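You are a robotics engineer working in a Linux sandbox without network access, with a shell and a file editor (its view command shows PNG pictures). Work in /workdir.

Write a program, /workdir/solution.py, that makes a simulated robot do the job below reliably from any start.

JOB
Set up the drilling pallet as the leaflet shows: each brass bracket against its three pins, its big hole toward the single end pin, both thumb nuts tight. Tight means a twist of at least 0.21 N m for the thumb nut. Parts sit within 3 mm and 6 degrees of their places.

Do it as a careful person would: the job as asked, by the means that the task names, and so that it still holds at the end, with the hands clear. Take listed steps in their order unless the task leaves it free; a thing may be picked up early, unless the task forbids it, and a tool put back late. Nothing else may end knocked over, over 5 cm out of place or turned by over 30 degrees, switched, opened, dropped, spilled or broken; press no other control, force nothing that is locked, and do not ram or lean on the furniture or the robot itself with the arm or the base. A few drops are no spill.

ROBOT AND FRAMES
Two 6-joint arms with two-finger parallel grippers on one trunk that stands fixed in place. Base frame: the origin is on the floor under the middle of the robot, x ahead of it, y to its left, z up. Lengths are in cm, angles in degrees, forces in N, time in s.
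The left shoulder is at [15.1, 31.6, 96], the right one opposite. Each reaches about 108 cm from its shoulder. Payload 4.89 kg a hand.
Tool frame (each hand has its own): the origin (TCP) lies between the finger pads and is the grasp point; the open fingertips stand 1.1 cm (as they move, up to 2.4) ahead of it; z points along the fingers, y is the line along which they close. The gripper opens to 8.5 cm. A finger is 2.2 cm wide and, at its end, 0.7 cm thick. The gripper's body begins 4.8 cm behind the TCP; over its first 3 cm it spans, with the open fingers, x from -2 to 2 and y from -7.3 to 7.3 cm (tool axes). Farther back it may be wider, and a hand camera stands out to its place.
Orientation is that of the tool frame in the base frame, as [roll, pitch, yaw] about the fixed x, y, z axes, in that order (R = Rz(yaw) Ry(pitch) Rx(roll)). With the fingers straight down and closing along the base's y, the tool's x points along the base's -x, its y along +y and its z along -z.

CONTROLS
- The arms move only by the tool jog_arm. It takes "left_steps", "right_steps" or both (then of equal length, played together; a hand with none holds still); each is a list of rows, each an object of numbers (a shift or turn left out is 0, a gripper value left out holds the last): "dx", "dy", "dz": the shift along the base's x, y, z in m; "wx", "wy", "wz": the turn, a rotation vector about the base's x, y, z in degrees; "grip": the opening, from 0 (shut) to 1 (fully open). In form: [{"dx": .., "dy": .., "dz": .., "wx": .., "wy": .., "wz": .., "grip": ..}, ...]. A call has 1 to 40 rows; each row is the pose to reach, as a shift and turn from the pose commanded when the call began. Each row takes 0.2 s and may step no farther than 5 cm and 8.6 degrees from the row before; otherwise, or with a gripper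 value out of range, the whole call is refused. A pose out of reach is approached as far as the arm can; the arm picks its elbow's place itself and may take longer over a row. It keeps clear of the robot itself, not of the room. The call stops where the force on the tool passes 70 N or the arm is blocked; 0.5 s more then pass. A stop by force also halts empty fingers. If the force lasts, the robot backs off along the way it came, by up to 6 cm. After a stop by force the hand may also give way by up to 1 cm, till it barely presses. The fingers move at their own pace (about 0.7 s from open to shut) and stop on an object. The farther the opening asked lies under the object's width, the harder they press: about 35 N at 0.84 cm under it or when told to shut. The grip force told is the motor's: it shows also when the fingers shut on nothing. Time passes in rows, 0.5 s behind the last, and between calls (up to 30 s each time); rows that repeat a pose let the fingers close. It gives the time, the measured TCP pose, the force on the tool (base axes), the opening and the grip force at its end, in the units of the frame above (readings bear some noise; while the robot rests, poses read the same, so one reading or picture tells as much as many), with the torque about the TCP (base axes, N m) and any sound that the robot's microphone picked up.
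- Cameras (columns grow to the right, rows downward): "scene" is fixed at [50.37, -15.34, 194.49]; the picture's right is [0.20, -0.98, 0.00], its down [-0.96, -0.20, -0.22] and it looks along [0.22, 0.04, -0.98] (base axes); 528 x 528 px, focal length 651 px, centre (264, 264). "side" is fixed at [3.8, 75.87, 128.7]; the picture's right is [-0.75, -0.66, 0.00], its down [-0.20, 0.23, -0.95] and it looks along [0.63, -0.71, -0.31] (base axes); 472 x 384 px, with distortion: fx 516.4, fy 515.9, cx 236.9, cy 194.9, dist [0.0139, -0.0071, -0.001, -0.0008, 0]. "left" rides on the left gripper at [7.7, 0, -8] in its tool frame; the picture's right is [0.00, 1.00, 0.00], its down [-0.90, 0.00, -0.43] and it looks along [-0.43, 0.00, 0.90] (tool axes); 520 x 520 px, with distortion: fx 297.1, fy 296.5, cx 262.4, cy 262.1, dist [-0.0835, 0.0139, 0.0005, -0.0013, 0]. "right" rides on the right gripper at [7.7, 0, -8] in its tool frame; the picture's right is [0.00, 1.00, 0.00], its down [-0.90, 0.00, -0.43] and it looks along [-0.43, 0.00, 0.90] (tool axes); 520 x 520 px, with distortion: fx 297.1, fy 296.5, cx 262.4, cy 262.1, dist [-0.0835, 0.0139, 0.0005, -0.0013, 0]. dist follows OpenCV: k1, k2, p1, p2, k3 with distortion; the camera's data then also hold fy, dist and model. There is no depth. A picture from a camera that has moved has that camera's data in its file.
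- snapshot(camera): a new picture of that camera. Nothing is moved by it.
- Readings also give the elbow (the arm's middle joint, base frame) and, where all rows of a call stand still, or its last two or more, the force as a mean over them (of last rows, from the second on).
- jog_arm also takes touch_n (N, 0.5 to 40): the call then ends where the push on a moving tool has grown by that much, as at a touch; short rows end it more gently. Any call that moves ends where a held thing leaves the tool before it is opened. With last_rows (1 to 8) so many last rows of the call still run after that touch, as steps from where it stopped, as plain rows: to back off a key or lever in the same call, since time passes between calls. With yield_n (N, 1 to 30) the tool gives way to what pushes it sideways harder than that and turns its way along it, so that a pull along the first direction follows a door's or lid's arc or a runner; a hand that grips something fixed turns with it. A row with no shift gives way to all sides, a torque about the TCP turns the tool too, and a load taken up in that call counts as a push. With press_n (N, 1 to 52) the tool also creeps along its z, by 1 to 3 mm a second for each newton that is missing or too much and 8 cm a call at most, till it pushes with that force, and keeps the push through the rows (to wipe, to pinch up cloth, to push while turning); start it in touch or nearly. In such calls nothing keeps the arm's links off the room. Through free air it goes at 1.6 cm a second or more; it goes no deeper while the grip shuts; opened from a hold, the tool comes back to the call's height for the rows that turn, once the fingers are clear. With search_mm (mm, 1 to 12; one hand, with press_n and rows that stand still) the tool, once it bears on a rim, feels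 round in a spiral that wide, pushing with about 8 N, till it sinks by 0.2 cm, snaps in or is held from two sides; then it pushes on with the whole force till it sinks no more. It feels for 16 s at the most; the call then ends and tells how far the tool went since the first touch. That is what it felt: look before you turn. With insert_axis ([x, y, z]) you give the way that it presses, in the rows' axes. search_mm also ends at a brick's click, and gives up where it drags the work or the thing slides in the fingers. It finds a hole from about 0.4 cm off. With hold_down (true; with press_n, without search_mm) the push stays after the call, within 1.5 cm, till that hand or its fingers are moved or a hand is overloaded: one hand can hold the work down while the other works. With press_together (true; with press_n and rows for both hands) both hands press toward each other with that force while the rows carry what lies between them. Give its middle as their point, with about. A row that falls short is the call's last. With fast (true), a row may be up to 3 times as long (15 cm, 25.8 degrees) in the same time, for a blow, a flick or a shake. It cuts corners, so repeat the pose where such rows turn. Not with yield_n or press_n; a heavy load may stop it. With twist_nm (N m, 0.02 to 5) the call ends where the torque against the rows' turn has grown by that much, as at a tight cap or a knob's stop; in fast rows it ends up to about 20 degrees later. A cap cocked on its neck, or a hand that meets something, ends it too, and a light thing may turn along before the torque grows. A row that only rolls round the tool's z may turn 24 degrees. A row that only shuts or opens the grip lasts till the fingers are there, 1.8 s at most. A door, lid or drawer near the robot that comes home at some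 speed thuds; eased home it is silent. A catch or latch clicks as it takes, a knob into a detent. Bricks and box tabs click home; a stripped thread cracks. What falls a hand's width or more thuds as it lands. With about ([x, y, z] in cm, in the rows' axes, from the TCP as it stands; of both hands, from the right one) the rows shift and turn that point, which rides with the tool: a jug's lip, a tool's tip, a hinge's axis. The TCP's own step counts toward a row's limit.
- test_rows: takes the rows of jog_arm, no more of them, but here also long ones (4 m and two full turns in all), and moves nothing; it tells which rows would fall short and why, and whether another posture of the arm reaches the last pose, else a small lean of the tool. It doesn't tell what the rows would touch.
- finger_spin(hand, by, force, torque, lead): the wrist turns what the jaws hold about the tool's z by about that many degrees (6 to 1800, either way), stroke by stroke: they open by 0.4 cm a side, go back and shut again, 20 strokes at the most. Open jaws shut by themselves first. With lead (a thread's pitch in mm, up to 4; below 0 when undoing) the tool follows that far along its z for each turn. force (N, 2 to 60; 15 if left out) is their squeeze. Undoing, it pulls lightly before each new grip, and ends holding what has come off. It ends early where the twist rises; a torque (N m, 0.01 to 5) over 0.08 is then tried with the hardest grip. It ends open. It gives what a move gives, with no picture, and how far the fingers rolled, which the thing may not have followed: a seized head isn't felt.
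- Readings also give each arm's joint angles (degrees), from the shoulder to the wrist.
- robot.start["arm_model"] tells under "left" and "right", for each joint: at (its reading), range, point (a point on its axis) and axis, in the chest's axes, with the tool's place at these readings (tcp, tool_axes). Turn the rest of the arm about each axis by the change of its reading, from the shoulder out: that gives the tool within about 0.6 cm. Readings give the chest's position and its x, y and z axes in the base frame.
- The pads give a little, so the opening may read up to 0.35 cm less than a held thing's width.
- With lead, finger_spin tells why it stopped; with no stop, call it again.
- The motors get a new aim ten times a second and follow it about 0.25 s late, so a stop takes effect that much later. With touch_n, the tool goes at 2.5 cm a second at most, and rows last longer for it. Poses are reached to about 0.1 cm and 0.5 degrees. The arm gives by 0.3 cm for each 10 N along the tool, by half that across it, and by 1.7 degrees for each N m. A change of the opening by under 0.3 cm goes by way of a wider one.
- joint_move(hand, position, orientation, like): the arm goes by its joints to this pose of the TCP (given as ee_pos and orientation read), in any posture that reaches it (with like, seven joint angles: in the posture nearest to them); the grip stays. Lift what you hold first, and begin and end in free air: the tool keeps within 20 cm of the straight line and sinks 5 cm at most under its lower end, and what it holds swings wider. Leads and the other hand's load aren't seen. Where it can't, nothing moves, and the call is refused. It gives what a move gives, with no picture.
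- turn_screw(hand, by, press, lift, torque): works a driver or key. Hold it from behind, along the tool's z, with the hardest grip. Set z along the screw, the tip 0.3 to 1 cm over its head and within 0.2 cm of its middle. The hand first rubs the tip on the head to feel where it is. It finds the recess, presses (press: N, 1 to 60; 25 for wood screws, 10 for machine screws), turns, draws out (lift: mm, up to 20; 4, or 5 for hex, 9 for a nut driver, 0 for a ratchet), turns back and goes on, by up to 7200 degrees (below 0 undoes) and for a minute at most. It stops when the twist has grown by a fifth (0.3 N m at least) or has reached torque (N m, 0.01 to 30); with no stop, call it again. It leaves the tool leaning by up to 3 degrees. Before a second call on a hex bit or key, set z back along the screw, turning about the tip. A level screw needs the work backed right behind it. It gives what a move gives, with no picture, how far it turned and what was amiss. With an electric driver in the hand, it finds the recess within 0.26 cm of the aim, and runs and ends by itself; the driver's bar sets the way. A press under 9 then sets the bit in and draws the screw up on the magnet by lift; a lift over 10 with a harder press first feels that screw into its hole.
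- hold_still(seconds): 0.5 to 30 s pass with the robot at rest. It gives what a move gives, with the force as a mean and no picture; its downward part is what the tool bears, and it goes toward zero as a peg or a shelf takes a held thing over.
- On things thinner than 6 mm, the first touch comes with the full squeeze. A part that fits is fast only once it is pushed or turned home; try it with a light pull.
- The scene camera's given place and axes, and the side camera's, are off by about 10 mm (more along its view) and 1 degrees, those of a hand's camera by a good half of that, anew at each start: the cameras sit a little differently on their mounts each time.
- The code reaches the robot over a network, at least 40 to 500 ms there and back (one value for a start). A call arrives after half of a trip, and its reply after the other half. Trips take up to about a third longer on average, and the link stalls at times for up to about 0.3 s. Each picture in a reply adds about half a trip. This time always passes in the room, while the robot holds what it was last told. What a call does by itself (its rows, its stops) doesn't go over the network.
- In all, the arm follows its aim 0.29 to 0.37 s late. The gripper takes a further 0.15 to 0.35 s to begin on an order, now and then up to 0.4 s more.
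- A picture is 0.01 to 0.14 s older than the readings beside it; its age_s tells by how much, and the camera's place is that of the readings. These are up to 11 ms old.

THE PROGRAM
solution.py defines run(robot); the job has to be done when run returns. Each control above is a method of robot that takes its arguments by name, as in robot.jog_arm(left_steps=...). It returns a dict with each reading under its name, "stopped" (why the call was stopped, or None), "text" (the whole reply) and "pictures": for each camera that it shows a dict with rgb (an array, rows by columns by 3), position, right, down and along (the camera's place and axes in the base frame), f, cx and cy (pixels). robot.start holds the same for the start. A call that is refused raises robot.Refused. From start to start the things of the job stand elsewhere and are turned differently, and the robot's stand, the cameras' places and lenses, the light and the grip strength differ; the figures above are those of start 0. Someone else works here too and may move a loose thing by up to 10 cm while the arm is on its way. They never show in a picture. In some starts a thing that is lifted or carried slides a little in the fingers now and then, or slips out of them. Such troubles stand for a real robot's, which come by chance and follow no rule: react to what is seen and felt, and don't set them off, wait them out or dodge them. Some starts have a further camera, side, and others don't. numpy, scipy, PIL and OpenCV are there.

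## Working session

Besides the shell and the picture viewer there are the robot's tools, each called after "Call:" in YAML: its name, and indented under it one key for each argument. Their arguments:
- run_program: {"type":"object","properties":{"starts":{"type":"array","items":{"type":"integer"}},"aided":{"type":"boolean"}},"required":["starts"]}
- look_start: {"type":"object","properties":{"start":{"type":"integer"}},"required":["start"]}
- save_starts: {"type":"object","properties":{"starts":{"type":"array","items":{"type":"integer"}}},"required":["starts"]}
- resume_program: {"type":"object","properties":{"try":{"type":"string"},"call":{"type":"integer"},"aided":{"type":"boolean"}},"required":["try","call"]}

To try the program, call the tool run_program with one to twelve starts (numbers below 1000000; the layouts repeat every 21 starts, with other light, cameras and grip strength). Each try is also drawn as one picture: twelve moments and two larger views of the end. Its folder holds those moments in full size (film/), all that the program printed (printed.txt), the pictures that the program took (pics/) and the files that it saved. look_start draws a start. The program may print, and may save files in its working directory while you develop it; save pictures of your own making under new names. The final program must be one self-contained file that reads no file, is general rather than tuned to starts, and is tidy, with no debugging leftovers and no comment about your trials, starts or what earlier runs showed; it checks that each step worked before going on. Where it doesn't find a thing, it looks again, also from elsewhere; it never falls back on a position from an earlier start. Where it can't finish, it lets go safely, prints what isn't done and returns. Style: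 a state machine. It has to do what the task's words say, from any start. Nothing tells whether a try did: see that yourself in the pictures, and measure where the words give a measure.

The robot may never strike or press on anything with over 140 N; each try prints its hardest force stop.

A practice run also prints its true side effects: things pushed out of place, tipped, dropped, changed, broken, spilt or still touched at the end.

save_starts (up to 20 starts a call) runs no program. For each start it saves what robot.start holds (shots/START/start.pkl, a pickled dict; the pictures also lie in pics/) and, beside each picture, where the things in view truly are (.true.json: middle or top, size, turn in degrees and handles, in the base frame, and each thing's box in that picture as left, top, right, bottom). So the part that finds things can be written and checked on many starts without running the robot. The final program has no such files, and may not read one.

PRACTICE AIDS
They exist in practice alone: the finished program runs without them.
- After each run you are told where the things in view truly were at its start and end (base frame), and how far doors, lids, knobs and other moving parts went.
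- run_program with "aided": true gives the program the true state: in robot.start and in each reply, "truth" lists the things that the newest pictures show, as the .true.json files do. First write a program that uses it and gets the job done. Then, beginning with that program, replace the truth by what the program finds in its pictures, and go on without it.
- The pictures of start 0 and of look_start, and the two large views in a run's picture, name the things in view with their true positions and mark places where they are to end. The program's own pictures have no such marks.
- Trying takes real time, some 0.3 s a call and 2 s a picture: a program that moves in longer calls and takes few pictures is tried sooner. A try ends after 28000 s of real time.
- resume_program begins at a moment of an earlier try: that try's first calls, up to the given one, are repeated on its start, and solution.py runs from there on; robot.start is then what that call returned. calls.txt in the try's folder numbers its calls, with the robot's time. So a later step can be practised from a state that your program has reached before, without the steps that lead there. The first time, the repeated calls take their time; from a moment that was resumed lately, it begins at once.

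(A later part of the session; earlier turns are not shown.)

```bash
cd /workdir && sed -n 561,1080p solution.py
```

```text
def refined(views, shape, pose, free, blockers=(), reaches=(3, 2.5, 2, 1.5, 1.5)):
    """Moves a pose, in the ways that are free, until its outline lies on the pictures' edges."""
    moved = np.zeros(free.shape[1])
    for reach in reaches:
        pivot = placed(pose, shape.middle)
        rows, offsets, weights = [], [], []
        for view in views:
            outline = Trace(view, shape, pose, blockers)
            offset, clear = outline.nearest_edges(reach)
            pull = np.einsum("ni,nij->nj", outline.across, outline.motion)
            rows.append(np.c_[pull, np.radians(np.cross(outline.points - pivot, pull))] @ free)
            offsets.append(offset)
            weights.append(clear * outline.weights)
        rows, offsets, weights = map(np.concatenate, (rows, offsets, weights))
        step = np.zeros_like(moved)
        for _ in range(5):
            trust = weights / (1 + ((offsets - rows @ step) / (0.4 * reach)) ** 2)
            step = np.linalg.solve(rows.T * trust @ rows + np.eye(len(step)),
                                   rows.T @ (trust * offsets) - moved)
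        moved += step
        change = free @ step
        pose = shift(*(pivot + change[:3])) @ turn(change[3:]) @ shift(*-pivot) @ pose
    return judged(views, shape, pose, blockers)


def matches(views, shape, attitudes, middles, blockers=()):
    """Scores the shape's outline for each attitude (rows) at each place of its middle."""
    centre = middles.mean(0)
    scores = np.zeros((len(attitudes), len(middles)))
    for view in views:
        origin = np.round(view.project(centre)).astype(int)
        spots = np.round(view.project(middles) - view.project(centre)).astype(int).clip(-90, 90)
        low, size = spots.min(0), np.ptp(spots, axis=0) + 1
        span = int(min(1.6 * shape.radius * view.scale(centre), 250)) + 6
        window = np.float32([[1, 0, span - origin[0] - low[0]], [0, 1, span - origin[1] - low[1]]])
        layers = [*view.edge_maps, cv2.GaussianBlur(view.tints[shape.tint], (0, 0), 1)]
        layers = np.array([cv2.warpAffine(layer * (1 - view.hidden), window, tuple(size + 2 * span))
                           for layer in layers])
        patches = sliding_window_view(layers, size[::-1], axis=(1, 2))
        inset = np.clip(0.2 * view.scale(centre), 1.5, 3)
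        for row, attitude in enumerate(attitudes):
            outline = Trace(view, shape, shift(*centre) @ attitude @ shift(*-shape.middle), blockers, whole=True)
            rim, outward = outline.pixels[outline.contour], outline.across[outline.contour] * inset
            if len(rim) < 5:
                continue
            bins = np.round(heading(outline.across) / 180 * EDGE_BINS).astype(int) % EDGE_BINS
            layer = np.r_[bins, np.full(2 * len(rim), EDGE_BINS)]
            pixels = np.vstack([outline.pixels, rim - outward, rim + outward]) - origin + span
            u, v = np.round(pixels).astype(int).clip(0, 2 * span).T
            weight = np.r_[outline.weights / outline.weights.sum(), np.repeat([0.5, -0.25], len(rim)) / len(rim)]
            total = np.tensordot(weight.astype(np.float32), patches[layer, v, u], 1)
            scores[row] += total[spots[:, 1] - low[1], spots[:, 0] - low[0]]
    return scores / len(views)


def search_pitch(shape):
    """The size of a pixel, in cm, that will do to find a shape."""
    return min(shape.radius / 24, 0.2)


def coarse_views(views, shape, place):
    return [view.reduced(round(view.scale(place) * search_pitch(shape))) for view in views]


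def searched(views, shape, attitudes, middles, free, blockers=(), tries=3):
    """The best fits, in order, among the given attitudes and places of the shape's middle."""
    coarse = coarse_views(views, shape, middles[0])
    scores = matches(coarse, shape, attitudes, middles, blockers if free is SLIDING else ())
    fits = []
    for row in np.argsort(-scores.max(1))[:tries]:
        middle = middles[scores[row].argmax()]
        near = middles[norm(middles - middle, axis=1) < 0.5]
        middle = near[matches(coarse, shape, [attitudes[row]], near, blockers).argmax()]
        pose = shift(*middle) @ attitudes[row] @ shift(*-shape.middle)
        pose = refined(coarse, shape, pose, free, blockers, (2.5, 2, 1.5)).pose
        fits.append(refined(views, shape, pose, free, blockers))
    return sorted(fits, key=lambda fit: -fit.score)


def attitude_of(pose):
    return shift(*-pose[:3, 3]) @ pose


def found_near(views, shape, pose, reach, yaws=(0,), blockers=()):
    """The best fit of a shape that may have slid by reach, and turned by one of the yaws."""
    offsets = lattice((-reach, -reach, 0), (reach, reach, 0), search_pitch(shape)).reshape(-1, 3)
    attitudes = [turn(yaw * Z) @ attitude_of(pose) for yaw in yaws]
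    return searched(views, shape, attitudes, placed(pose, shape.middle) + offsets, SLIDING, blockers)[0]


def found_slab(view, shape, pure_tint, level):
    """Finds the pallet or the rack, whose frame lies at that level, as a patch of its own tint
    or of a purer one."""
    slab = shape.solids[0].corners
    size, top = np.ptp(slab, axis=0)[:2], level + slab[:, 2].max()
    scale = view.focal[0] / (view.eye[2] - top)
    fits = []
    for tint in (pure_tint, shape.tint):
        mask = (view.tints[tint] > 0.5) & (view.hidden == 0)
        mask = ndimage.binary_fill_holes(ndimage.binary_closing(mask, disc(0.7 * scale))).astype(np.uint8)
        for blob in blobs(cv2.morphologyEx(mask, cv2.MORPH_OPEN, disc(size[1] * scale / 6))):
            centre, sides, yaw = cv2.minAreaRect(view.on_level(blob, top)[:, :2].astype(np.float32))
            if np.all(abs(np.sort(sides)[::-1] / size - 1) < 0.35):
                pose = shift(*centre, level) @ turn((yaw + 90 * (sides[0] < sides[1])) * Z)
                fits.append(found_near([view], shape, pose, 2.5, range(-8, 9, 2)))
    return best_of(fits)


def found_leaflet(view, middle):
    """Finds the leaflet by its lower edge: paper behind it, bench before it and at its ends."""
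    ground = lattice((0, -55, 0), (50, 55, 0), 0.5)[:, :, 0]
    pattern = np.ones((10, 92), np.float32)
    pattern[4:, 4:-4] = -1
    best, pose = -np.inf, None
    for yaw in range(-45, 46):
        frame = shift(*middle) @ turn(yaw * Z)
        wood = sampled(view.tints["bench"], view.project(placed(frame, ground)), 0.5)
        votes = cv2.matchTemplate(wood - 0.5, pattern, cv2.TM_CCORR)
        i, j = np.unravel_index(votes.argmax(), votes.shape)
        if votes[i, j] > best:
            best, pose = votes[i, j], frame @ shift(*ground[i + 3, j + 45])
    return pose if best > 0.2 * pattern.size else None


def stances(kind, rest, pitch):
    """The attitudes that look different, as a part lying in one way is turned on the spot."""
    axis = rest[2, :3]
    alike = np.sum(kind.twins[:, :3, :3] @ axis @ axis > 0.999)
    return [turn(yaw * Z) @ rest for yaw in np.arange(0, 360 / alike if alike < 4 else 1, pitch)]


def leanings(kind, attitude):
    """The attitudes that look different, as a part is tipped from this one in any direction."""
    found, known = [], np.zeros((0, 4, 4))
    tips = [(0, 0)] + [(tip, way) for tip, pitch in ((12, 60), (24, 30), (38, 30), (52, 30)) for way in range(0, 360, pitch)]
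    for (tip, way), yaw in product(tips, (0, -10, 10)):
        leaning = turn(tip * turn(way * Z)[:3, 0]) @ turn(yaw * Z) @ attitude
        if np.all(norm(known - leaning, axis=(1, 2)) > 0.23):
            found.append(leaning)
            known = np.vstack([known, [leaning @ attitude_of(twin) for twin in kind.twins]])
    return found


def resting_height(shape, attitude):
    """The height of a shape's middle over what it lies on."""
    return -placed(attitude, shape.corners - shape.middle)[:, 2].min()


def bush_pixels(view, pallet, reach):
    """The centres of the pallet's dark bushes in a picture, by the bushes' numbers."""
    pitch, rim = 0.1, 13
    half = np.array([15 + reach, 7 + reach, 0])
    ground = lattice(-half, half, pitch)[:, :, 0]
    pixels = view.project(placed(pallet, ground))
    spot = norm(lattice((-rim, -rim), (rim, rim), 1), axis=-1) * pitch > BUSH_RADIUS
    likeness = cv2.matchTemplate(sampled(view.grey, pixels), spot.astype(np.float32), cv2.TM_CCOEFF_NORMED)
    likeness = np.pad(likeness, rim).clip(0) * cv2.erode(view.shows(pixels).astype(np.uint8), disc(9))
    cells = np.round((BUSHES + half)[:, :2] / pitch).astype(int)
    wide, far = cv2.dilate(likeness, disc(4)), int(reach / pitch)
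    votes = sum(wide[i - far:i + far + 1, j - far:j + far + 1] ** 2 for i, j in cells)
    cells += np.array(np.unravel_index(cv2.blur(votes, (3, 3)).argmax(), votes.shape)) - far
    spokes, radii = circle((0, 0, 0), 1, pitch=0.13)[0], np.arange(0.75, 1.2, 0.01)
    found = {}
    for number, (i, j) in enumerate(cells):
        around = np.s_[i - 6:i + 7, j - 6:j + 7]
        if likeness[around].max() < 0.55:
            continue
        centre = ground[around].reshape(-1, 3)[likeness[around].argmax()]
        for _ in range(3):
            rays = view.project(placed(pallet, centre + spokes[:, None] * radii[:, None]))
            rise = ndimage.gaussian_filter1d(sampled(view.grey, rays), 4, order=1, mode="nearest")
            ring = least_squares(lambda c, edge: spokes[:, :2] @ c[:2] + c[2] - edge, [0, 0, BUSH_RADIUS],
                                 loss="cauchy", f_scale=0.02, args=[radii[rise.argmax(1)]])
            centre = centre + (*ring.x[:2], 0)
        if np.mean(abs(ring.fun) < 0.05) > 0.7 and abs(ring.x[2] - BUSH_RADIUS) < 0.09:
            found[number] = view.project(placed(pallet, centre))
    return found


def nudge(change):
    return shift(*change[:3]) @ turn(change[3:6])


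def adjusted(shots, mount, pallet):
    """Corrects a hand camera's mount and the pallet's pose together. Each shot is a view, the
    tool's pose and the bushes found. Also gives the error that remains, in pixels."""
    def changed(change):
        return mount @ nudge(change), shift(*change[6:9]) @ pallet @ turn(change[9] * Z)

    def errors(change):
        camera, plate = changed(change)
        gaps = []
        for view, tool, bushes in shots:
            view.pose = tool @ camera
            gaps += list(view.project(placed(plate, BUSHES[list(bushes)])) - list(bushes.values()))
        return np.r_[0.3 * change[:6], np.ravel(gaps)]

    result = least_squares(errors, least_squares(errors, np.zeros(10)).x, loss="cauchy", f_scale=0.5)
    return *changed(result.x), np.mean(abs(errors(result.x)[6:]))


def aligned(view, seeming, pallet):
    """Corrects a fixed camera's pose, from where the pallet seems to be and where it is."""
    seeming = refined([view], PALLET, seeming, freedom((X, Y, 2 * Z), (X, Y, Z))).pose
    told, pixels = view.pose, view.project(placed(seeming, PALLET.corners))

    def errors(change):
        view.pose = told @ nudge(change)
        return np.r_[0.5 * change, (view.project(placed(pallet, PALLET.corners)) - pixels).ravel()]

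    return told @ nudge(least_squares(errors, np.zeros(6)).x)


# ---------------------------------------------------------------- the hand and the room it needs

FULL_OPENING = 8.5
PAD_HALF, PAD_LENGTH = 1.1, 3.75
DOWN = turn(180 * Y)


def tip_ahead(opening):
    """How far the fingertips stand ahead of the TCP; they swing forward as they shut."""
    return np.sqrt(5.75 ** 2 - (opening / 2 - 0.57) ** 2) - 3.3


@lru_cache(maxsize=None)
def hand(narrow, wide):
    """The fingers, knuckles and body in the tool frame, as the opening goes from narrow to wide."""
    tip, inner, outer = tip_ahead(narrow), narrow / 2, wide / 2
    fingers = [box(both(half), (s * inner, s * (outer + thick)), (tip - 4.0, tip - short))
               for s in (1, -1) for half, thick, short in ((PAD_HALF, 0.75, 0), (0.75, 1.3, 0.65))]
    knuckles = [box(both(half), (s * (inner + near), s * min(outer + far, 7.5)), (tip - back, tip - front))
                for s in (1, -1) for half, near, far, front, back in (
                    (1.35, 0.4, 3.1, 4.0, 5.5), (1.95, 0, 1.3, 3.9, 7.0),
                    (1.35, -inner / 2, 3.9, 5.5, 7.0), (1.95, -inner, 5.3, 7.0, 11.0))]
    body = [box(both(3.0), both(3.8), (-9, -4.8)), box((-5.3, 4.5), both(4.5), (-30, -8.5)),
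            box((4.5, 10.3), both(1.6), (-12, -7.8))]
    return Shape("black", fingers, pitch=0.45), Shape("black", knuckles, pitch=0.8), Shape("black", body, pitch=2.2)


class Relief:
    """A height map of the bench with what stands on it, as (shape, pose) pairs."""
    PITCH = 0.1
    HALF = np.array([45, 70])

    def __init__(self, centre, level, things):
        self.level, self.low = level, centre[:2] - self.HALF
        self.size = (2 * self.HALF / self.PITCH).astype(int)
        self.maps = {0: np.full(self.size, level, np.float32)}
        for shape, pose in things:
            for solid in shape.solids:
                self.add(solid, pose)

    def cells(self, points):
        return np.round((points[..., :2] - self.low) / self.PITCH).astype(int).clip(0, self.size - 1)

    def add(self, solid, pose):
        cells = self.cells(placed(pose, solid.corners))
        low, high = cells.min(0), cells.max(0)
        planes = solid.planes @ inv(pose)
        beyond = (self.low + lattice(low, high, 1) * self.PITCH) @ planes[:, :2].T + planes[:, 3]
        up = planes[:, 2] >= 0
        top = (-beyond[..., up] / (planes[up, 2] + 1e-9)).min(-1)
        foot = (-beyond[..., ~up] / (planes[~up, 2] - 1e-9)).max(-1)
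        patch = self.maps[0][low[0]:high[0] + 1, low[1]:high[1] + 1]
        np.maximum(patch, top, out=patch, where=top > foot, casting="unsafe")

    def heights(self, points, margin=0):
        """The greatest height within the margin round each point."""
        reach = round(margin / self.PITCH)
        if reach not in self.maps:
            self.maps[reach] = cv2.dilate(self.maps[0], disc(reach))
        cells = self.cells(points)
        return self.maps[reach][cells[..., 0], cells[..., 1]]

    def room(self, poses, points, margin):
        """How far a body made of these points could sink from each pose."""
        rooms = [np.zeros(0)]
        for first in range(0, len(poses), 500):
            some = poses[first:first + 500]
            there = points @ some[:, :3, :3].transpose(0, 2, 1) + some[:, None, :3, 3]
            rooms.append((there[..., 2] - self.heights(there, margin)).min(1))
        return np.concatenate(rooms)

    def hand_room(self, poses, narrow, wide, margin=0.1):
        """How far the hand could sink from each pose of the tool."""
        fingers, knuckles, body = hand(round(narrow, 1), round(min(wide, FULL_OPENING), 1))
        return np.minimum.reduce([self.room(poses, fingers.skin, margin),
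                                  self.room(poses, knuckles.skin, margin) - 0.2,
                                  self.room(poses, body.skin, 1.5) - 0.7])


# ---------------------------------------------------------------- the arms

HAND_LENGTH, WRIST_LINK, SIDE_OFFSET, FULL_STRETCH = 24.2, 9.97, 13.33, 81.2
WRIST_ROLL = 173
WRIST_HEIGHT, WRIST_RADIUS = 12, 4.5
CARRY_HEIGHT = 1.8
TOUCH = 6
PRESS_DOWN = {"press_n": 8, "insert_axis": [0, 0, -1]}
THREAD_PITCH_MM = 1.25


class Trouble(Exception):
    """A step did not work."""


class Arm:
    def __init__(self, robot, side):
        self.robot, self.side = robot, side
        self.inward = 1 if side == "right" else -1
        self.shoulder = np.add(robot.start["chest position"], robot.start["arm_model"][side]["point"][0])
        self.home = shift(42, -46 * self.inward, 100) @ DOWN
        self.bias = np.zeros(3)
        self.reply = robot.start
        self.mount = inv(self.pose) @ told_pose(robot.start["pictures"][side])
        self.calibrated = False

    def reading(self, name):
        return self.reply[f"{self.side}_{name}"]

    @property
    def pose(self):
        pose = shift(*(self.bias + self.reading("ee_pos")))
        pose[:3, :3] = Rotation.from_euler("xyz", self.reading("orientation"), degrees=True).as_matrix()
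        return pose

    @property
    def opening(self):
        return self.reading("opening")

    def wrist(self, places, directions):
        """For places of the TCP and directions of the fingers: the way from the shoulder to the
        end of the forearm, and the direction of the link that follows it."""
        centre = places - HAND_LENGTH * directions - self.shoulder
        offset = self.inward * SIDE_OFFSET
        swing = np.radians(heading(centre)) - np.arcsin((offset / norm(centre[..., :2], axis=-1)).clip(-1, 1))
        across = np.stack([-np.sin(swing), np.cos(swing), 0 * swing], -1)
        link = unit(np.cross(directions, across))
        return centre - WRIST_LINK * link - offset * across, link

    def roll(self, poses):
        """The angle of the last joint."""
        link = self.wrist(poses[..., :3, 3], poses[..., :3, 2])[1]
        return -heading(np.einsum("...i,...ij->...j", -link, poses[..., :3, :3]))

    def strain(self, poses, relief, lift=0.0):
        """How awkward each pose is, with a lift from it; infinite where it is out of reach or
        the wrist has no room."""
        places, directions = poses[:, :3, 3], poses[:, :3, 2]
        (low, link), (high, _) = (self.wrist(places + rise * Z, directions) for rise in (0, lift))
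        spare = FULL_STRETCH - np.maximum(norm(low, axis=1), norm(high, axis=1))
        roll = abs(self.roll(poses)) / WRIST_ROLL
        forearm, knee = self.shoulder + low, places - HAND_LENGTH * directions - WRIST_LINK * link
        underside = np.array([knee + along * link + WRIST_RADIUS * directions for along in (-4, 0, 5)]
                             + [knee + share * (forearm - knee) - WRIST_RADIUS * Z for share in (0.4, 0.8, 1.2)])
        possible = ((spare > 0) & (roll < 1) & (forearm[:, 2] > relief.level + WRIST_HEIGHT)
                    & (underside[..., 2] > relief.heights(underside, 3) + 0.5).all(0))
        return np.where(possible, 0.5 * roll ** 2 + 0.5 * ramp(spare, 2, 0) + ramp(roll, 0.95, 1), np.inf)

    def jog(self, poses, opening=None, **options):
        """Leads the tool through the poses. Tells whether something stopped it."""
        start, rows = self.pose, []
        for pose in rows_along([start, poses[0]], 4.8, 8.4)[:-1] + list(poses):
            change = np.r_[(pose - start)[:3, 3] / 100, turn_of(pose @ inv(start))].round(6)
            rows.append(dict(zip(("dx", "dy", "dz", "wx", "wy", "wz"), change.tolist())))
            if opening is not None:
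                rows[-1]["grip"] = float(np.clip(opening / FULL_OPENING, 0, 1))
        self.reply = self.robot.jog_arm(**{f"{self.side}_steps": rows}, **options)
        return self.reply["stopped"] is not None

    def grip(self, opening):
        self.jog([self.pose], opening)

    def slide(self, way, step=2.0, **options):
        """Moves straight without turning. Tells whether something stopped it."""
        shares = steps(0, 1, max(step / max(norm(way), step), 1 / 38))[1:]
        return self.jog([shift(*(share * way)) @ self.pose for share in [*shares, 1]], **options)

    def sink(self, target):
        """Lines up over the target and goes down to it, ready to stop at a touch."""
        height = max((self.pose - target)[2, 3], 0.1)
        rises = steps(0, height, max(0.5, height / 30))[::-1]
        return self.jog([shift(z=rise) @ target for rise in [*rises, 0]], touch_n=TOUCH)

    def line(self, target):
        """Closely spaced poses up to the target, the way round that the last joint allows."""
        ends = np.array([self.pose, target])
        rolls = self.roll(ends)
        length = max(norm((ends[1] - ends[0])[:3, 3]), 20 * norm((ends[1] - ends[0])[:3, 2]), np.ptp(rolls) / 4, 1)
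        share = steps(0, 1, 0.5 / length)
        blend = np.c_[1 - share, share]
        directions, places = unit(blend @ ends[:, :3, 2]), blend @ ends[:, :3, 3]
        places[:, :2] += HAND_LENGTH * (directions - blend @ ends[:, :3, 2])[:, :2]
        link = self.wrist(places, directions)[1]
        across = Rotation.from_rotvec(directions * (blend @ rolls)[:, None], degrees=True).apply(-link)
        poses = np.tile(np.eye(4), (len(share), 1, 1))
        poses[:, :3] = np.stack([across, np.cross(directions, across), directions, places], -1)
        return poses

    def travel(self, target, relief, opening=None, load=None):
        """Goes to the target, over whatever is in the way. The load is given by points in the
        tool frame."""
        path = self.line(target)
        openings = sorted([self.opening, self.opening if opening is None else opening])
        room = relief.hand_room(path, *openings, margin=1.5)
        if load is not None:
            room = np.minimum(room, relief.room(path, load, 1.5))
        need = ndimage.maximum_filter1d(path[:, 2, 3] - room + (3.0 if load is None else CARRY_HEIGHT), 9)
        need = np.maximum(need, path[:, 2, 3])
        need = np.minimum(np.maximum.accumulate(need), np.maximum.accumulate(need[::-1])[::-1])
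        index = np.arange(len(need))
        path[:, 2, 3] = (need - 0.6 * abs(index - index[:, None])).max(1)
        legs = [rows_along(leg, 4.5 if load is None else 3.0)
                for leg in ([self.pose, path[0]], path, [path[-1], target])]
        rows = [pose for leg in legs if leg for pose in leg + leg[-1:]]
        for first in range(0, len(rows), 38):
            if self.jog(rows[first:first + 38], opening):
                raise Trouble(f"the {self.side} arm was {self.reply['stopped'].split(';')[0]}")
        if not self.near(target):
            self.jog([target] * 2, touch_n=TOUCH)
        if not self.near(target):
            raise Trouble(f"the {self.side} arm fell short")

    def near(self, target):
        return norm((self.pose - target)[:3, 3]) < 0.8 and norm(turn_of(target @ inv(self.pose))) < 3

    def settle(self, target, point=(0, 0, 0), slack=0.05, sag=0.3):
        """Makes up for small errors until a point of the tool is over its place at the target."""
        for _ in range(5):
            pose = self.pose
            turned = norm(turn_of(target @ inv(pose))) > 0.6
            error = placed(target, point) - placed(pose, point)
            if not turned and norm(error[:2]) < slack and abs(error[2]) < sag:
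                return
            goal = target if turned else shift(*error) @ pose
            self.jog(rows_along([pose, goal], 1.5) + [goal])

    def spin(self, angle, torque):
        """Screws on what is between the fingers. Tells whether the twist rose to the torque."""
        self.reply = self.robot.finger_spin(hand=self.side, by=angle, force=20, torque=torque,
                                            lead=float(np.copysign(THREAD_PITCH_MM, angle)))
        return "rose to the torque" in (self.reply["stopped"] or "")

    def look(self):
        view = View(self.robot.snapshot(camera=self.side)["pictures"][self.side])
        view.pose = self.pose @ self.mount
        fingers, knuckles, body = hand(*[round(self.opening, 1)] * 2)
        solids = fingers.solids + knuckles.solids + body.solids[:1]
        view.hidden[:] = view.silhouette([placed(self.pose, solid.corners) for solid in solids], 3)
        return view


def rows_along(path, step, angle=8.0):
    """Evenly spaced poses along a path, no farther apart than a row may go."""
    path = np.array(path)
    turns = Rotation.from_matrix(path[:, :3, :3])
    angles = np.degrees((turns[1:] * turns[:-1].inv()).magnitude())
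    lengths = norm(np.diff(path[:, :3, 3], axis=0), axis=1)
    total = np.r_[0, np.cumsum(np.maximum(lengths / step, angles / angle) + 1e-9)]
    marks = steps(0, total[-1], 1)[1:]
    if total[-1] < 0.01:
        return []
    rows = np.tile(np.eye(4), (len(marks), 1, 1))
    rows[:, :3, :3] = Slerp(total, turns)(marks).as_matrix()
    rows[:, :3, 3] = np.column_stack([np.interp(marks, total, values) for values in path[:, :3, 3].T])
    return list(rows)


# ---------------------------------------------------------------- planning a carry

STEEPEST = 60
HOVER = 5.0
SET_DOWN_COST = 5.0
OPEN_TO_TAKE, OPEN_TO_LEAVE = 0.8, 0.4


def fingertip_places(shape, faces, attitude):
    """Where the fingertips may lie to pinch these faces, and how poor a hold each place gives."""
    low, high = np.array([faces.xs, (0, 0), faces.zs]).T
    across, along = attitude[:3, 0], attitude[:3, 2]
    corners = np.array([(x, 0, z + 0.1) for x in steps(np.floor(low[0]) - 2, np.ceil(high[0]) + 2, 0.125)
                        for z in steps(np.floor(low[2]) - 2, np.ceil(high[2]), 0.25 if shape.radius > 2.5 else 0.125)])
    tips = corners + PAD_HALF * abs(across) * (-np.sign(along[0].round(6)), 0, 1)

    def covered(points, half, back, front):
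        u, v = (points @ axis - (tips @ axis)[:, None] for axis in (across, along))
        return (abs(u) < half) & (v > back) & (v < front)

    squares = lattice(low + (0.05, 0, 0.05), high - (0.05, 0, 0.05), 0.1).reshape(-1, 3)
    touched = covered(squares, PAD_HALF, 1 - PAD_LENGTH, 0)
    area = np.maximum(touched.sum(1), 1)
    centres = touched @ squares / area[:, None]
    skin, middle = (placed(inv(faces.frame), points) for points in (shape.skin, shape.middle))
    wider = skin[abs(skin[:, 1]) > faces.width / 2 + 0.05]
    scant = min(40, 0.6 * len(squares))
    good = ((area >= 0.6 * scant) & ~covered(skin[::5], 2.2, -20, -4.2).any(1)
            & ~covered(wider, PAD_HALF + 0.2, -20, 0.2).any(1))
    costs = (faces.cost + np.maximum(min(len(squares), 120) / area - 1, 0) + 0.4 * norm(centres - middle, axis=1)
             + abs((centres - tips) @ across) + 0.3 * abs((tips - centres) @ along - 0.8) + 5 * (area < scant))
    return tips[good], costs[good]


@lru_cache(maxsize=None)
def grasps(kind):
    """The ways to hold a part: poses of the tool in its frame, the widths held, and their costs."""
    poses, widths, costs = [], [], []
    for faces in kind.faces:
        known = np.zeros((0, 3, 3))
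        for pitch, spin in product(sorted(np.r_[-165:-60:15, -60:60:5, 60:181:15], key=abs), (0, 180)):
            attitude = turn(pitch * Y) @ DOWN @ turn(spin * Z)
            if np.all(norm(known - (faces.frame @ attitude)[:3, :3], axis=(1, 2)) > 0.01):
                known = np.vstack([known, (kind.twins @ faces.frame @ attitude)[:, :3, :3]])
                for tip, cost in zip(*fingertip_places(kind.shape, faces, attitude)):
                    poses.append(faces.frame @ shift(*tip) @ attitude @ shift(z=-tip_ahead(faces.width)))
                    widths.append(faces.width)
                    costs.append(cost)
    return np.array(poses), np.array(widths), np.array(costs)
```

```bash
cd /workdir && sed -n 1081,1580p solution.py
```

```text
class Access:
    """What it costs one arm to use each grasp on a part in a given pose."""

    def __init__(self, arm, relief, kind, pose, gap=OPEN_TO_TAKE, steepest=STEEPEST, failed=()):
        self.relief, self.gap = relief, gap
        self.grasps, self.widths, _ = grasps(kind)
        self.twins = pose @ kind.twins
        self.costs = np.full((len(self.grasps), len(self.twins)), np.inf, np.float32)
        self.checked = np.zeros(len(self.grasps), bool)
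        for costs, twin in zip(self.costs.T, self.twins):
            leans = slant(-self.grasps[:, :3, 2] @ twin[:3, :3].T)
            rises = twin[2] @ self.grasps
            tips = rises[:, 3] + rises[:, 2] * tip_ahead(self.widths) - PAD_HALF * abs(rises[:, 0])
            fit = (leans < steepest + 0.1) & (abs(rises[:, 1]) < 0.6) & (tips > relief.level)
            tools, leans = twin @ self.grasps[fit], leans[fit]
            costs[fit] = arm.strain(tools, relief, HOVER) + (leans / 30) ** 2 + leans / 100 + 8 * abs(rises[fit, 1])
            for tool in failed:
                costs[fit] += 3 * ramp(norm((tools - tool) * (1, 1, 1, 0.3), axis=(1, 2)), 0.8, 0.2)

    def check(self, numbers):
        """Adds the cost of lacking room to these grasps, and gives their costs."""
        new = numbers[~self.checked[numbers]]
        self.checked[new] = True
        for width in np.unique(self.widths[new]):
            alike = new[self.widths[new] == width]
            for margin, cost in ((0.1, np.inf), (0.3, 0.7), (0.6, 0.3)):
                row, twin = np.nonzero(np.isfinite(self.costs[alike]))
                tools = self.twins[twin] @ self.grasps[alike[row]]
                tight = self.relief.hand_room(tools, width, width + self.gap, margin) < 0.05
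                self.costs[alike[row[tight]], twin[tight]] += cost
        return self.costs[numbers].min(1)

    def twin(self, number):
        return self.twins[self.costs[number].argmin()]


@dataclass
class Carry:
    """A way to take a part from the pose start and leave it in the pose end."""
    cost: float = np.inf
    arm: Arm = None
    grasp: np.ndarray = None
    width: float = 0.0
    start: np.ndarray = None
    end: np.ndarray = None
    seats: bool = False


def cheapest(carries):
    return min(carries, key=lambda carry: carry.cost, default=Carry())


def best_carry(kind, taking, leaving, extra=0.0):
    """The best carry between two poses, whose accesses are given by arm."""
    poses, widths, costs = grasps(kind)
    best = Carry()
    for arm in [arm for arm in taking if arm in leaving]:
        take, leave = taking[arm], leaving[arm]
        bounds = extra + costs + take.costs.min(1) + leave.costs.min(1)
        order = np.argsort(bounds)
        for first in range(0, len(order), 30):
            some = order[first:first + 30]
            some = some[bounds[some] < best.cost]
            if not len(some):
                break
            totals = extra + costs[some] + leave.check(some)
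            totals[np.isfinite(totals)] += take.check(some[np.isfinite(totals)])
            if totals.min() < best.cost:
                n = some[totals.argmin()]
                best = Carry(totals.min(), arm, poses[n], widths[n], take.twin(n), leave.twin(n))
    return best


def grasping_cost(arms, relief, kind, pose):
    access = {arm: Access(arm, relief, kind, pose) for arm in arms}
    return best_carry(kind, access, access).cost


def lying_at(shape, attitude, place):
    """The pose of a shape that lies in this attitude at a place on the bench."""
    return shift(*(place + resting_height(shape, attitude) * Z)) @ attitude @ shift(*-shape.middle)


def next_carry(arms, relief, kind, pose, seat, place, failed):
    """The first carry on a part's way to its seat, or else to the free place. Where no one grasp
    serves for both ends, the way leads over the free place, to change the hand or the grasp or to
    turn the part over. Poses of the tool in which a grasp has failed are shunned."""
    def access(where, *limits, **options):
        return {arm: Access(arm, relief, kind, where, *limits, **options) for arm in arms}

    def stops_for(rests):
        return [access(lying_at(kind.shape, stance, place)) for rest in rests for stance in stances(kind, rest, 30)]

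    def onward(start, goals):
        return cheapest(best_carry(kind, start, goal, cost) for cost, goal in goals)

    start, stops = access(pose, failed=failed), []
    if seat is None:
        return onward(start, [(SET_DOWN_COST * (rest is not UPRIGHT), stop)
                              for rest in kind.rests for stop in stops_for([rest])])
    goals = [(0.0, access(shift(z=kind.drop) @ seat, OPEN_TO_LEAVE, 10 if kind is NUTS else STEEPEST))]
    best = onward(start, goals)
    if best.arm:
        best.end, best.seats = shift(z=-kind.drop) @ best.end, True
    for rests in (kind.rests[:1], kind.rests[1:], []):
        if best.cost < min([cost for cost, _ in goals], default=np.inf) + SET_DOWN_COST:
            break
        stops += stops_for(rests)
        goals = [(onward(stop, goals).cost + SET_DOWN_COST, stop) for stop in stops]
        goals = [(cost, stop) for cost, stop in goals if cost < np.inf]
        stops = [stop for stop in stops if all(stop is not goal for _, goal in goals)]
        best = cheapest([best, onward(start, goals)])
    return best


def put_down_pose(arm, relief, shape, held, place):
    """The pose in which a part, as it is held, is most easily put down at a place."""
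    attitude = attitude_of(arm.pose @ held)
    poses = np.array([lying_at(shape, turn(yaw * Z) @ attitude, place) for yaw in range(0, 360, 15)])
    tools = poses @ inv(held)
    costs = (np.minimum(arm.strain(tools, relief, HOVER), 99) + norm(tools - arm.pose, axis=(1, 2)) / 10
             + 5 * (relief.hand_room(tools, arm.opening, arm.opening + OPEN_TO_LEAVE, 0.6) < -0.5))
    return poses[costs.argmin()]


@lru_cache(maxsize=None)
def view_attitudes():
    leans = [shift()] + [turn(lean * turn(way * Z)[:3, 0]) for lean in range(10, 51, 10) for way in range(0, 360, 20)]
    return np.array([lean @ turn(yaw * Z) @ DOWN for lean in leans for yaw in range(0, 360, 20)])


def viewpoint(arm, relief, spot, distance, wish):
    """The cost and the pose of the tool at which its camera best looks at a spot. The wish
    gives costs for poses of the tool and for directions from the spot to the camera."""
    poses = shift(*spot) @ view_attitudes() @ shift(*-placed(arm.mount, distance * Z))
    toward = -(poses @ arm.mount)[:, :3, 2]
    sight = spot + toward[:, None] * steps(2.5, distance, 0.5)[:, None]
    costs = (arm.strain(poses, relief) + (slant(-poses[:, :3, 2]) / 60) ** 2 + wish(poses, toward)
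             + abs(arm.roll(poses) - arm.roll(arm.pose)) / 400
             + 3 * (relief.heights(sight, 0.6) > sight[..., 2]).any(1))
    costs[slant(toward) > 55] = np.inf
    costs[np.isfinite(costs)] += np.where(
        relief.hand_room(poses[np.isfinite(costs)], 0, FULL_OPENING, 1.5) > 2, 0, np.inf)
    return costs.min(), poses[costs.argmin()]


# ---------------------------------------------------------------- what is known of the bench

CLUTTER_HEIGHT = 9
PLAIN, CERTAIN, SURE, LIKELY, POSSIBLE, FAINT = 0.75, 0.62, 0.5, 0.44, 0.37, 0.3  # grades of a fit's score
IN_PLACE, AGAINST_PINS = 0.35, 0.25
AREA_HALF, TILE_HALF = 9, 3


def apart(shape, pose, other):
    """The farthest that a point of a shape lies from where it would be in the other pose."""
    return norm(placed(pose, shape.corners) - placed(other, shape.corners), axis=1).max()


@dataclass(eq=False)
class Part:
    kind: Kind
    pose: np.ndarray
    racked: bool = False
    can_wait: bool = False
    started: "Seat" = None  # the seat on whose stud a nut already sits

    @property
    def middle(self):
        return placed(self.pose, self.kind.shape.middle)


def tipped_up(kind, pose):
    """The direction that would be straight up if a part lay flat in the nearest of its rests."""
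    return min(((pose @ twin)[:3, :3] @ rest[2, :3] for rest in kind.rests for twin in kind.twins), key=slant)


def lies_flat(part, level):
    return any(rest[2, :3] @ (part.pose @ twin)[2, :3] > 0.99999
               and abs(part.middle[2] - level - resting_height(part.kind.shape, rest)) < 0.01
               for rest in part.kind.rests for twin in part.kind.twins)


@dataclass(eq=False)
class Seat:
    kind: Kind
    place: np.ndarray  # in the pallet's frame
    filled: bool = False
    slack: bool = False  # its nut has not taken the twist

    def lies_on(self, other):
        return (other.kind is not PINS and self.kind is not POSTS and self.place[0, 3] * other.place[0, 3] > 0
                and LEAFLET_ORDER.index(self.kind) > LEAFLET_ORDER.index(other.kind))


@dataclass(eq=False)
class Spot:
    """Something not recognised, between an eye and an outline on the bench."""
    eye: np.ndarray
    outline: np.ndarray
    large: bool = False
    looks: int = 0

    @property
    def middle(self):
        outline = self.at(1)
        return (outline.min(0) + outline.max(0)) / 2

    @property
    def shape(self):
        """The room that it may take up."""
        return Shape("grey", [Solid(np.vstack([self.outline, self.at(CLUTTER_HEIGHT)]))])

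    def at(self, height):
        return self.outline + (self.eye - self.outline) * height / (self.eye - self.outline[0])[2]

    def places(self, height, pitch):
        outline = self.at(height)
        margin = np.array([0.7, 0.7, 0])
        return lattice(outline.min(0) - margin, outline.max(0) + margin, pitch)[:, :, 0].reshape(-1, 3)


class Bench:
    def __init__(self, pallet):
        self.pallet = pallet
        self.rack = self.leaflet = self.outline = None
        self.first_view = self.last_view = self.changed = None  # from the surveys
        self.rack_known, self.pallet_known = False, True
        self.parts = []
        self.spots, self.clutter = [], []  # the spots still to be looked at, and the others
        self.searches = []  # still to be made for a missing part: the areas, and the score that will do
        self.doubted = []  # the places that searches have led to since a seat was last filled
        self.seats = [Seat(kind, turn(station * Z) @ place)
                      for kind in LEAFLET_ORDER for station in (0, 180) for place in kind.seats]

    @property
    def level(self):
        return self.pallet[2, 3] - PALLET_HEIGHT

    @property
    def middle(self):
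        return self.pallet[:3, 3] - PALLET_HEIGHT * Z

    @property
    def stations(self):
        return list(placed(self.pallet, [(x, 0, 0) for x in both(AREA_HALF)]))

    @property
    def open_seats(self):
        return [seat for seat in self.seats if not seat.filled]

    def things(self, *without):
        """The shapes and poses of all known things."""
        things = [(PALLET, self.pallet), (RACK, self.rack), (PEGS, self.rack), (LEAFLET, self.leaflet)]
        things += [(seat.kind.shape, self.pallet @ seat.place)
                   for seat in self.seats if seat.filled and seat not in without]
        things += [(part.kind.shape, part.pose) for part in self.parts if part not in without]
        return [(shape, pose) for shape, pose in things if pose is not None]

    def around(self, place, *without, reach=6):
        """The things that may hide something at this place."""
        return [(shape, pose) for shape, pose in self.things(*without)
                if norm((placed(pose, shape.middle) - place)[:2]) < shape.radius + reach]

    def relief(self, *without, seats=()):
        """The heights of things as they are, or as they will be when these seats are filled."""
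        unknown = [(spot.shape, shift()) for spot in self.spots + self.clutter if spot not in without]
        coming = [(seat.kind.shape, self.pallet @ seat.place) for seat in seats]
        return Relief(self.middle, self.level, self.things(*without) + unknown + coming)

    def missing(self):
        """The kinds of which more parts are needed than are known to lie anywhere."""
        return [kind for kind in LEAFLET_ORDER
                if sum(seat.kind is kind for seat in self.open_seats) > sum(part.kind is kind for part in self.parts)]

    def inland(self, point):
        """How far a point lies inside the bench's edge."""
        return cv2.pointPolygonTest(self.outline[:, :2].astype(np.float32), point[:2].tolist(), True)

    def sits(self, seat, pose):
        bare = seat.kind is BRACKETS and not any(other.filled and other.lies_on(seat) for other in self.seats)
        gap = min(apart(seat.kind.shape, pose @ twin, self.pallet @ seat.place) for twin in seat.kind.twins)
        return gap < (AGAINST_PINS if bare else IN_PLACE)

    def note(self, kind, pose):
        """Records a part that was found."""
        part, seats = Part(kind, pose), [seat for seat in self.open_seats if seat.kind is kind]
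        self.parts.append(part)
        for seat in seats:
            offset = (pose - self.pallet @ seat.place)[:3, 3]
            if kind is NUTS and norm(offset * (1, 1, 0.3)) < IN_PLACE and slant(pose[:3, 2]) < 12:
                part.started, part.can_wait = seat, True
                part.pose = shift(z=offset[2]) @ self.pallet @ seat.place
            elif kind is not BRACKETS and self.sits(seat, pose):
                seat.filled = True
                self.parts.remove(part)
        self.clutter = [spot for spot in self.clutter
                        if spot.large or norm(spot.middle - part.middle) > kind.shape.radius + 2]

    def fitted_near(self, place):
        """The filled seats, in their order, whose parts come near a place and can be lifted off."""
        def gap(seat):
            return norm((placed(self.pallet @ seat.place, seat.kind.shape.skin) - place)[:, :2], axis=1).min()

        clamped = [np.sign(seat.place[0, 3]) for seat in self.seats if seat.filled and seat.kind is NUTS]
        near = [seat for seat in self.seats if seat.filled and np.sign(seat.place[0, 3]) not in clamped and gap(seat) < 3]
        return [seat for seat in self.seats if seat in near or seat.filled and any(map(seat.lies_on, near))]

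    def vacate(self, seat):
        """Counts the part in a seat as loose again."""
        seat.filled = False
        self.parts.append(Part(seat.kind, self.pallet @ seat.place))

    # ---- the rack

    def sockets(self):
        """The kinds and poses of the parts that the rack can hold."""
        return ([(PINS, self.rack @ shift(x, y, 0.4)) for x, y in RACK_HOLES]
                + [(WASHERS, self.rack @ shift(x, y, 2.6)) for x, y in RACK_PEGS])

    def note_rack(self, view, pose):
        """Records where an overview shows the rack. The dark washers tell which way round it is."""
        ways = [pose, pose @ turn(180 * Z)]
        if self.rack is None:
            rings = np.vstack([circle((x, y, 3.0), 0.8)[0] for x, y in RACK_PEGS])
            self.rack = min(ways, key=lambda way: sampled(view.grey, view.project(placed(way, rings))).mean())
        pose = min(ways, key=lambda way: norm((way - self.rack)[:3, 0]))
        if not self.rack_known or apart(RACK, pose, self.rack) > 1.0:
            self.rack, self.rack_known = pose, False
            self.parts = [part for part in self.parts if not part.racked]

    def read_rack(self, view):
        """Notes, from a close and slanting view, where the rack stands and what it holds."""
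        fit = found_near([view], RACK, self.rack, 1.5, range(-4, 5, 2))
        if fit.score < 0.4:
            raise Trouble("the rack is not where it was seen")
        self.rack, self.rack_known = fit.pose, True
        for kind, pose in self.sockets():
            fit = refined([view], kind.shape, pose, 0.05 * SLIDING, self.around(pose[:3, 3]))
            if fit.edges > 0.42 and fit.colour > 0.22:
                self.parts.append(Part(kind, fit.pose, racked=True))

    # ---- things that lie on the bench

    def survey(self, view):
        """Brings the loose things up to date from a view of the whole bench. Tells whether the
        view would do for that."""
        rack = found_slab(view, RACK, "blue", self.level)
        if rack.score < FAINT:
            return False
        if self.first_view is None or not np.allclose(view.pose, self.first_view.pose):
            self.first_view = view
        self.last_view, self.changed = view, view.differs_from(self.first_view)
        self.leaflet = found_leaflet(view, self.middle)
        self.note_rack(view, rack.pose)
        odd = view.tints["bench"] < 0.5
        wood = ndimage.binary_opening(~odd, disc(0.6 * view.scale(self.middle)))
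        self.outline = view.on_level(cv2.convexHull(max(blobs(wood), key=cv2.contourArea)), self.level)
        for part in [part for part in self.parts if not part.racked]:
            covered = view.covered_by(part.kind.shape, part.pose)
            if odd[covered].mean() < 0.5 and self.changed[covered].mean() > 0.1:
                self.parts.remove(part)
        spots = self.unexplained(view)
        self.spots = [spot for spot in spots
                      if not spot.large and all(norm(spot.middle - old.middle) > 1 for old in self.clutter)]
        self.clutter = [spot for spot in spots if spot not in self.spots]
        grid = self.middle + lattice((-16, -32, 0), (16, 32, 0), 16).reshape(-1, 3)
        grid = [place for place in sorted(grid, key=lambda place: norm(place - self.middle)) if self.inland(place) > -4]
        likeliest = self.new_places(view) + self.stations + [placed(self.rack, RACK.middle)]
        self.searches = [(likeliest, SURE), (grid, SURE), (likeliest, POSSIBLE)]
        return True

    def new_places(self, view):
        """The places on the bench where something unknown has come to lie since the first survey."""
        scale, new = view.scale(self.middle), self.changed & (view.tints["bench"] < 0.5)
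        for shape, pose in self.things() + [(kind.shape, pose) for kind, pose in self.sockets()]:
            new &= ~view.covered_by(shape, pose, 1)
        found = sorted(blobs(ndimage.binary_opening(new, np.ones((2, 2)))), key=cv2.contourArea, reverse=True)
        places = [view.on_level(blob, self.level + 1).mean(0)
                  for blob in found if cv2.contourArea(blob) > 0.4 * scale ** 2]
        return [place for place in places if self.inland(place) > 0][:3]

    def unexplained(self, view):
        """The spots of a view that no known thing accounts for."""
        scale = view.scale(self.middle)
        shown = ndimage.binary_erosion(view.silhouette([self.outline]) & (view.hidden == 0), disc(3))
        odd = shown & (view.tints["bench"] < 0.5)
        for shape, pose in self.things() + [(kind.shape, pose) for kind, pose in self.sockets()]:
            odd &= ~view.covered_by(shape, pose, {LEAFLET: 1.2, PALLET: 0.25}.get(shape, 0.5) * scale)
        odd = ndimage.binary_opening(odd, np.ones((max(3, int(0.5 * scale)),) * 2))
        spots, cluttered = [], np.zeros_like(odd)
        for blob in sorted(blobs(ndimage.binary_dilation(odd)), key=cv2.contourArea, reverse=True):
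            spot = Spot(view.eye, view.on_level(cv2.convexHull(blob), self.level))
            length = max(cv2.minAreaRect(spot.outline[:, :2].astype(np.float32))[1])
            spot.large = length > 19 or norm(spot.middle - self.middle) > 47 or cluttered[tuple(blob.T[::-1])].any()
            if spot.large:
                cluttered |= view.silhouette([spot.outline], 0.6 * scale)
            if spot.large or cv2.contourArea(blob) > 0.7 * scale ** 2 and self.inland(spot.middle) > 0:
                spots.append(spot)
        return spots

    def guess(self, spot, views, tumbled):
        """The kind and the fit of the missing part that most likely lies flat at a spot."""
        blockers = self.around(spot.middle)
        found = [(None, Fit(shift()))]
        for kind in self.missing() if views else []:
            for rest in kind.rests if tumbled else [UPRIGHT]:
                middles = spot.places(resting_height(kind.shape, rest), search_pitch(kind.shape))
                found += [(kind, searched(views, kind.shape, stances(kind, rest, 10), middles, SLIDING, blockers)[0])]
        return max(found, key=lambda guess: guess[1].score)

    def free_place(self, part):
        """A clear place on the bench, handy for both arms, where a part can be set down."""
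        relief = self.relief(part)
        clear = ndimage.distance_transform_edt(relief.maps[0] < self.level + 0.1) * relief.PITCH
        places = self.middle + lattice((-25, -35, 0), (0, 45, 0), 1.0).reshape(-1, 3)
        room = np.minimum(clear[tuple(relief.cells(places).T)], [self.inland(place) - 3 for place in places])
        costs = (-np.minimum(room, part.kind.shape.radius + 4) + 0.08 * norm(places[:, :2] - (72, -5), axis=1)
                 + 0.02 * norm(places - part.middle, axis=1))
        return places[costs.argmin()]

    # ---- parts that have fallen on or against something

    def stray(self, kind, area, views):
        """The best fit of a part that lies anyhow in an area."""
        shape, things = kind.shape, self.around(area, reach=2 * AREA_HALF)
        views, relief = [view.without(things) for view in views], Relief(area, self.level, things)
        fits = []
        for middle, attitude in self.leads(kind, area, coarse_views(views, shape, area), relief):
            middles = middle + lattice((-0.9, -0.9, -1.2), (0.9, 0.9, 1.2), 0.15).reshape(-1, 3)
            blockers = self.around(middle)
            flat = found_near(views, shape, self.laid(shape, attitude, middle, relief), 0.9, (-7, 0, 7), blockers)
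            for fit in [flat] + searched(views, shape, leanings(kind, attitude), middles, TUMBLING, blockers):
                fits.append(replace(fit, credit=self.credit(kind, fit.pose, relief)))
            if best_of(fits).score > 0.92:
                break
        return self.bedded(kind, best_of(fits), views, relief) if fits else Fit(shift())

    def credit(self, kind, pose, relief):
        """How believable it is that a part lies in a pose. It can neither float nor sink into
        things, it mostly lies flat, and its fall leaves a change in the survey unless other parts
        hide it. A place that has been tried in vain counts for less."""
        skin = placed(pose, kind.shape.skin)
        sunk = np.any([skin[:, 2] < self.level - 0.25] + [
            other.contains(placed(inv(where), skin), 0.25) for other, where in self.around(pose[:3, 3])], axis=0)
        if sunk.mean() > 0.08 or relief.room(pose[None], kind.shape.skin, 0.3)[0] > 0.4:
            return 0.0
        propped = np.ptp(relief.heights(skin, 0.5)) > 0.1
        credit = 1.0 if slant(tipped_up(kind, pose)) < 10 else 0.87 if propped else 0.7
        credit *= 0.85 ** sum(norm(placed(pose, kind.shape.middle) - place) < 1 for place in self.doubted[-3:])
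        covered = shown = self.last_view.covered_by(kind.shape, pose)
        for other, where in self.around(pose[:3, 3]):
            if other not in (PALLET, RACK):
                shown = shown & ~self.last_view.covered_by(other, where)
        if self.last_view is self.first_view or shown.sum() <= 0.3 * covered.sum():
            return credit
        return credit * (1.25 if self.changed[shown].mean() >= 0.25 else 0.6)

    def laid(self, shape, attitude, middle, relief):
        """The pose of a shape that lies in this attitude on the surface nearest to its foot."""
        foot = middle[2] - resting_height(shape, attitude)
        floor = min((self.level, self.pallet[2, 3], relief.heights(middle)), key=lambda height: abs(height - foot))
        return lying_at(shape, attitude, np.r_[middle[:2], floor])

    def bedded(self, kind, fit, views, relief):
        """Lays a fit that is nearly level flat on what is under it, and raises any other out of that."""
        shape, middle, up = kind.shape, placed(fit.pose, kind.shape.middle), tipped_up(kind, fit.pose)
        pose = self.laid(shape, turn(slant(up) * unit(np.cross(up, Z))) @ attitude_of(fit.pose), middle, relief)
        if slant(up) < 10 and norm(placed(pose, shape.middle) - middle) < 0.5:
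            flat = refined(views, shape, pose, SLIDING, self.around(middle))
            if flat.score * fit.credit > 0.75 * fit.score:
                return replace(fit, pose=flat.pose)
        sunk = -relief.room(fit.pose[None], shape.skin, 0)[0]
        return replace(fit, pose=shift(z=sunk * (0 < sunk < 0.3)) @ fit.pose)

    def leads(self, kind, area, views, relief):
        """The likeliest places and attitudes of a part in an area, roughly."""
        found, half = [], np.array([TILE_HALF, TILE_HALF, 1.0])
        for tile in area + lattice(-2 * half, 2 * half, 2 * TILE_HALF)[:, :, 0].reshape(-1, 3):
            middles = lattice(tile - half, tile + half, 0.2).reshape(-1, 3)
            highest = relief.heights(middles, kind.shape.radius / 2) + 1.7
            if self.leaflet is not None:
                highest[LEAFLET.contains(placed(inv(self.leaflet), middles) * (1, 1, 0) + 0.1 * Z, 0)] = 0
            for height in np.arange(self.level + 1.1, min(highest.max() + 1, self.level + 10), 2.1):
                slab = middles + (height - tile[2]) * Z
                for rest in kind.rests:
                    attitudes = stances(kind, rest, 15)
                    scores = matches(views, kind.shape, attitudes, slab) * (slab[:, 2] < highest)
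                    row, column = np.unravel_index(scores.argmax(), scores.shape)
                    found.append((scores.max(), slab[column], attitudes[row]))
        leads = []
        for _, middle, attitude in sorted(found, key=lambda lead: -lead[0]):
            if all(norm(middle - place) + norm(attitude - other) > 1.2 for place, other in leads):
                leads.append((middle, attitude))
        return leads[:8]


# ---------------------------------------------------------------- the job
```

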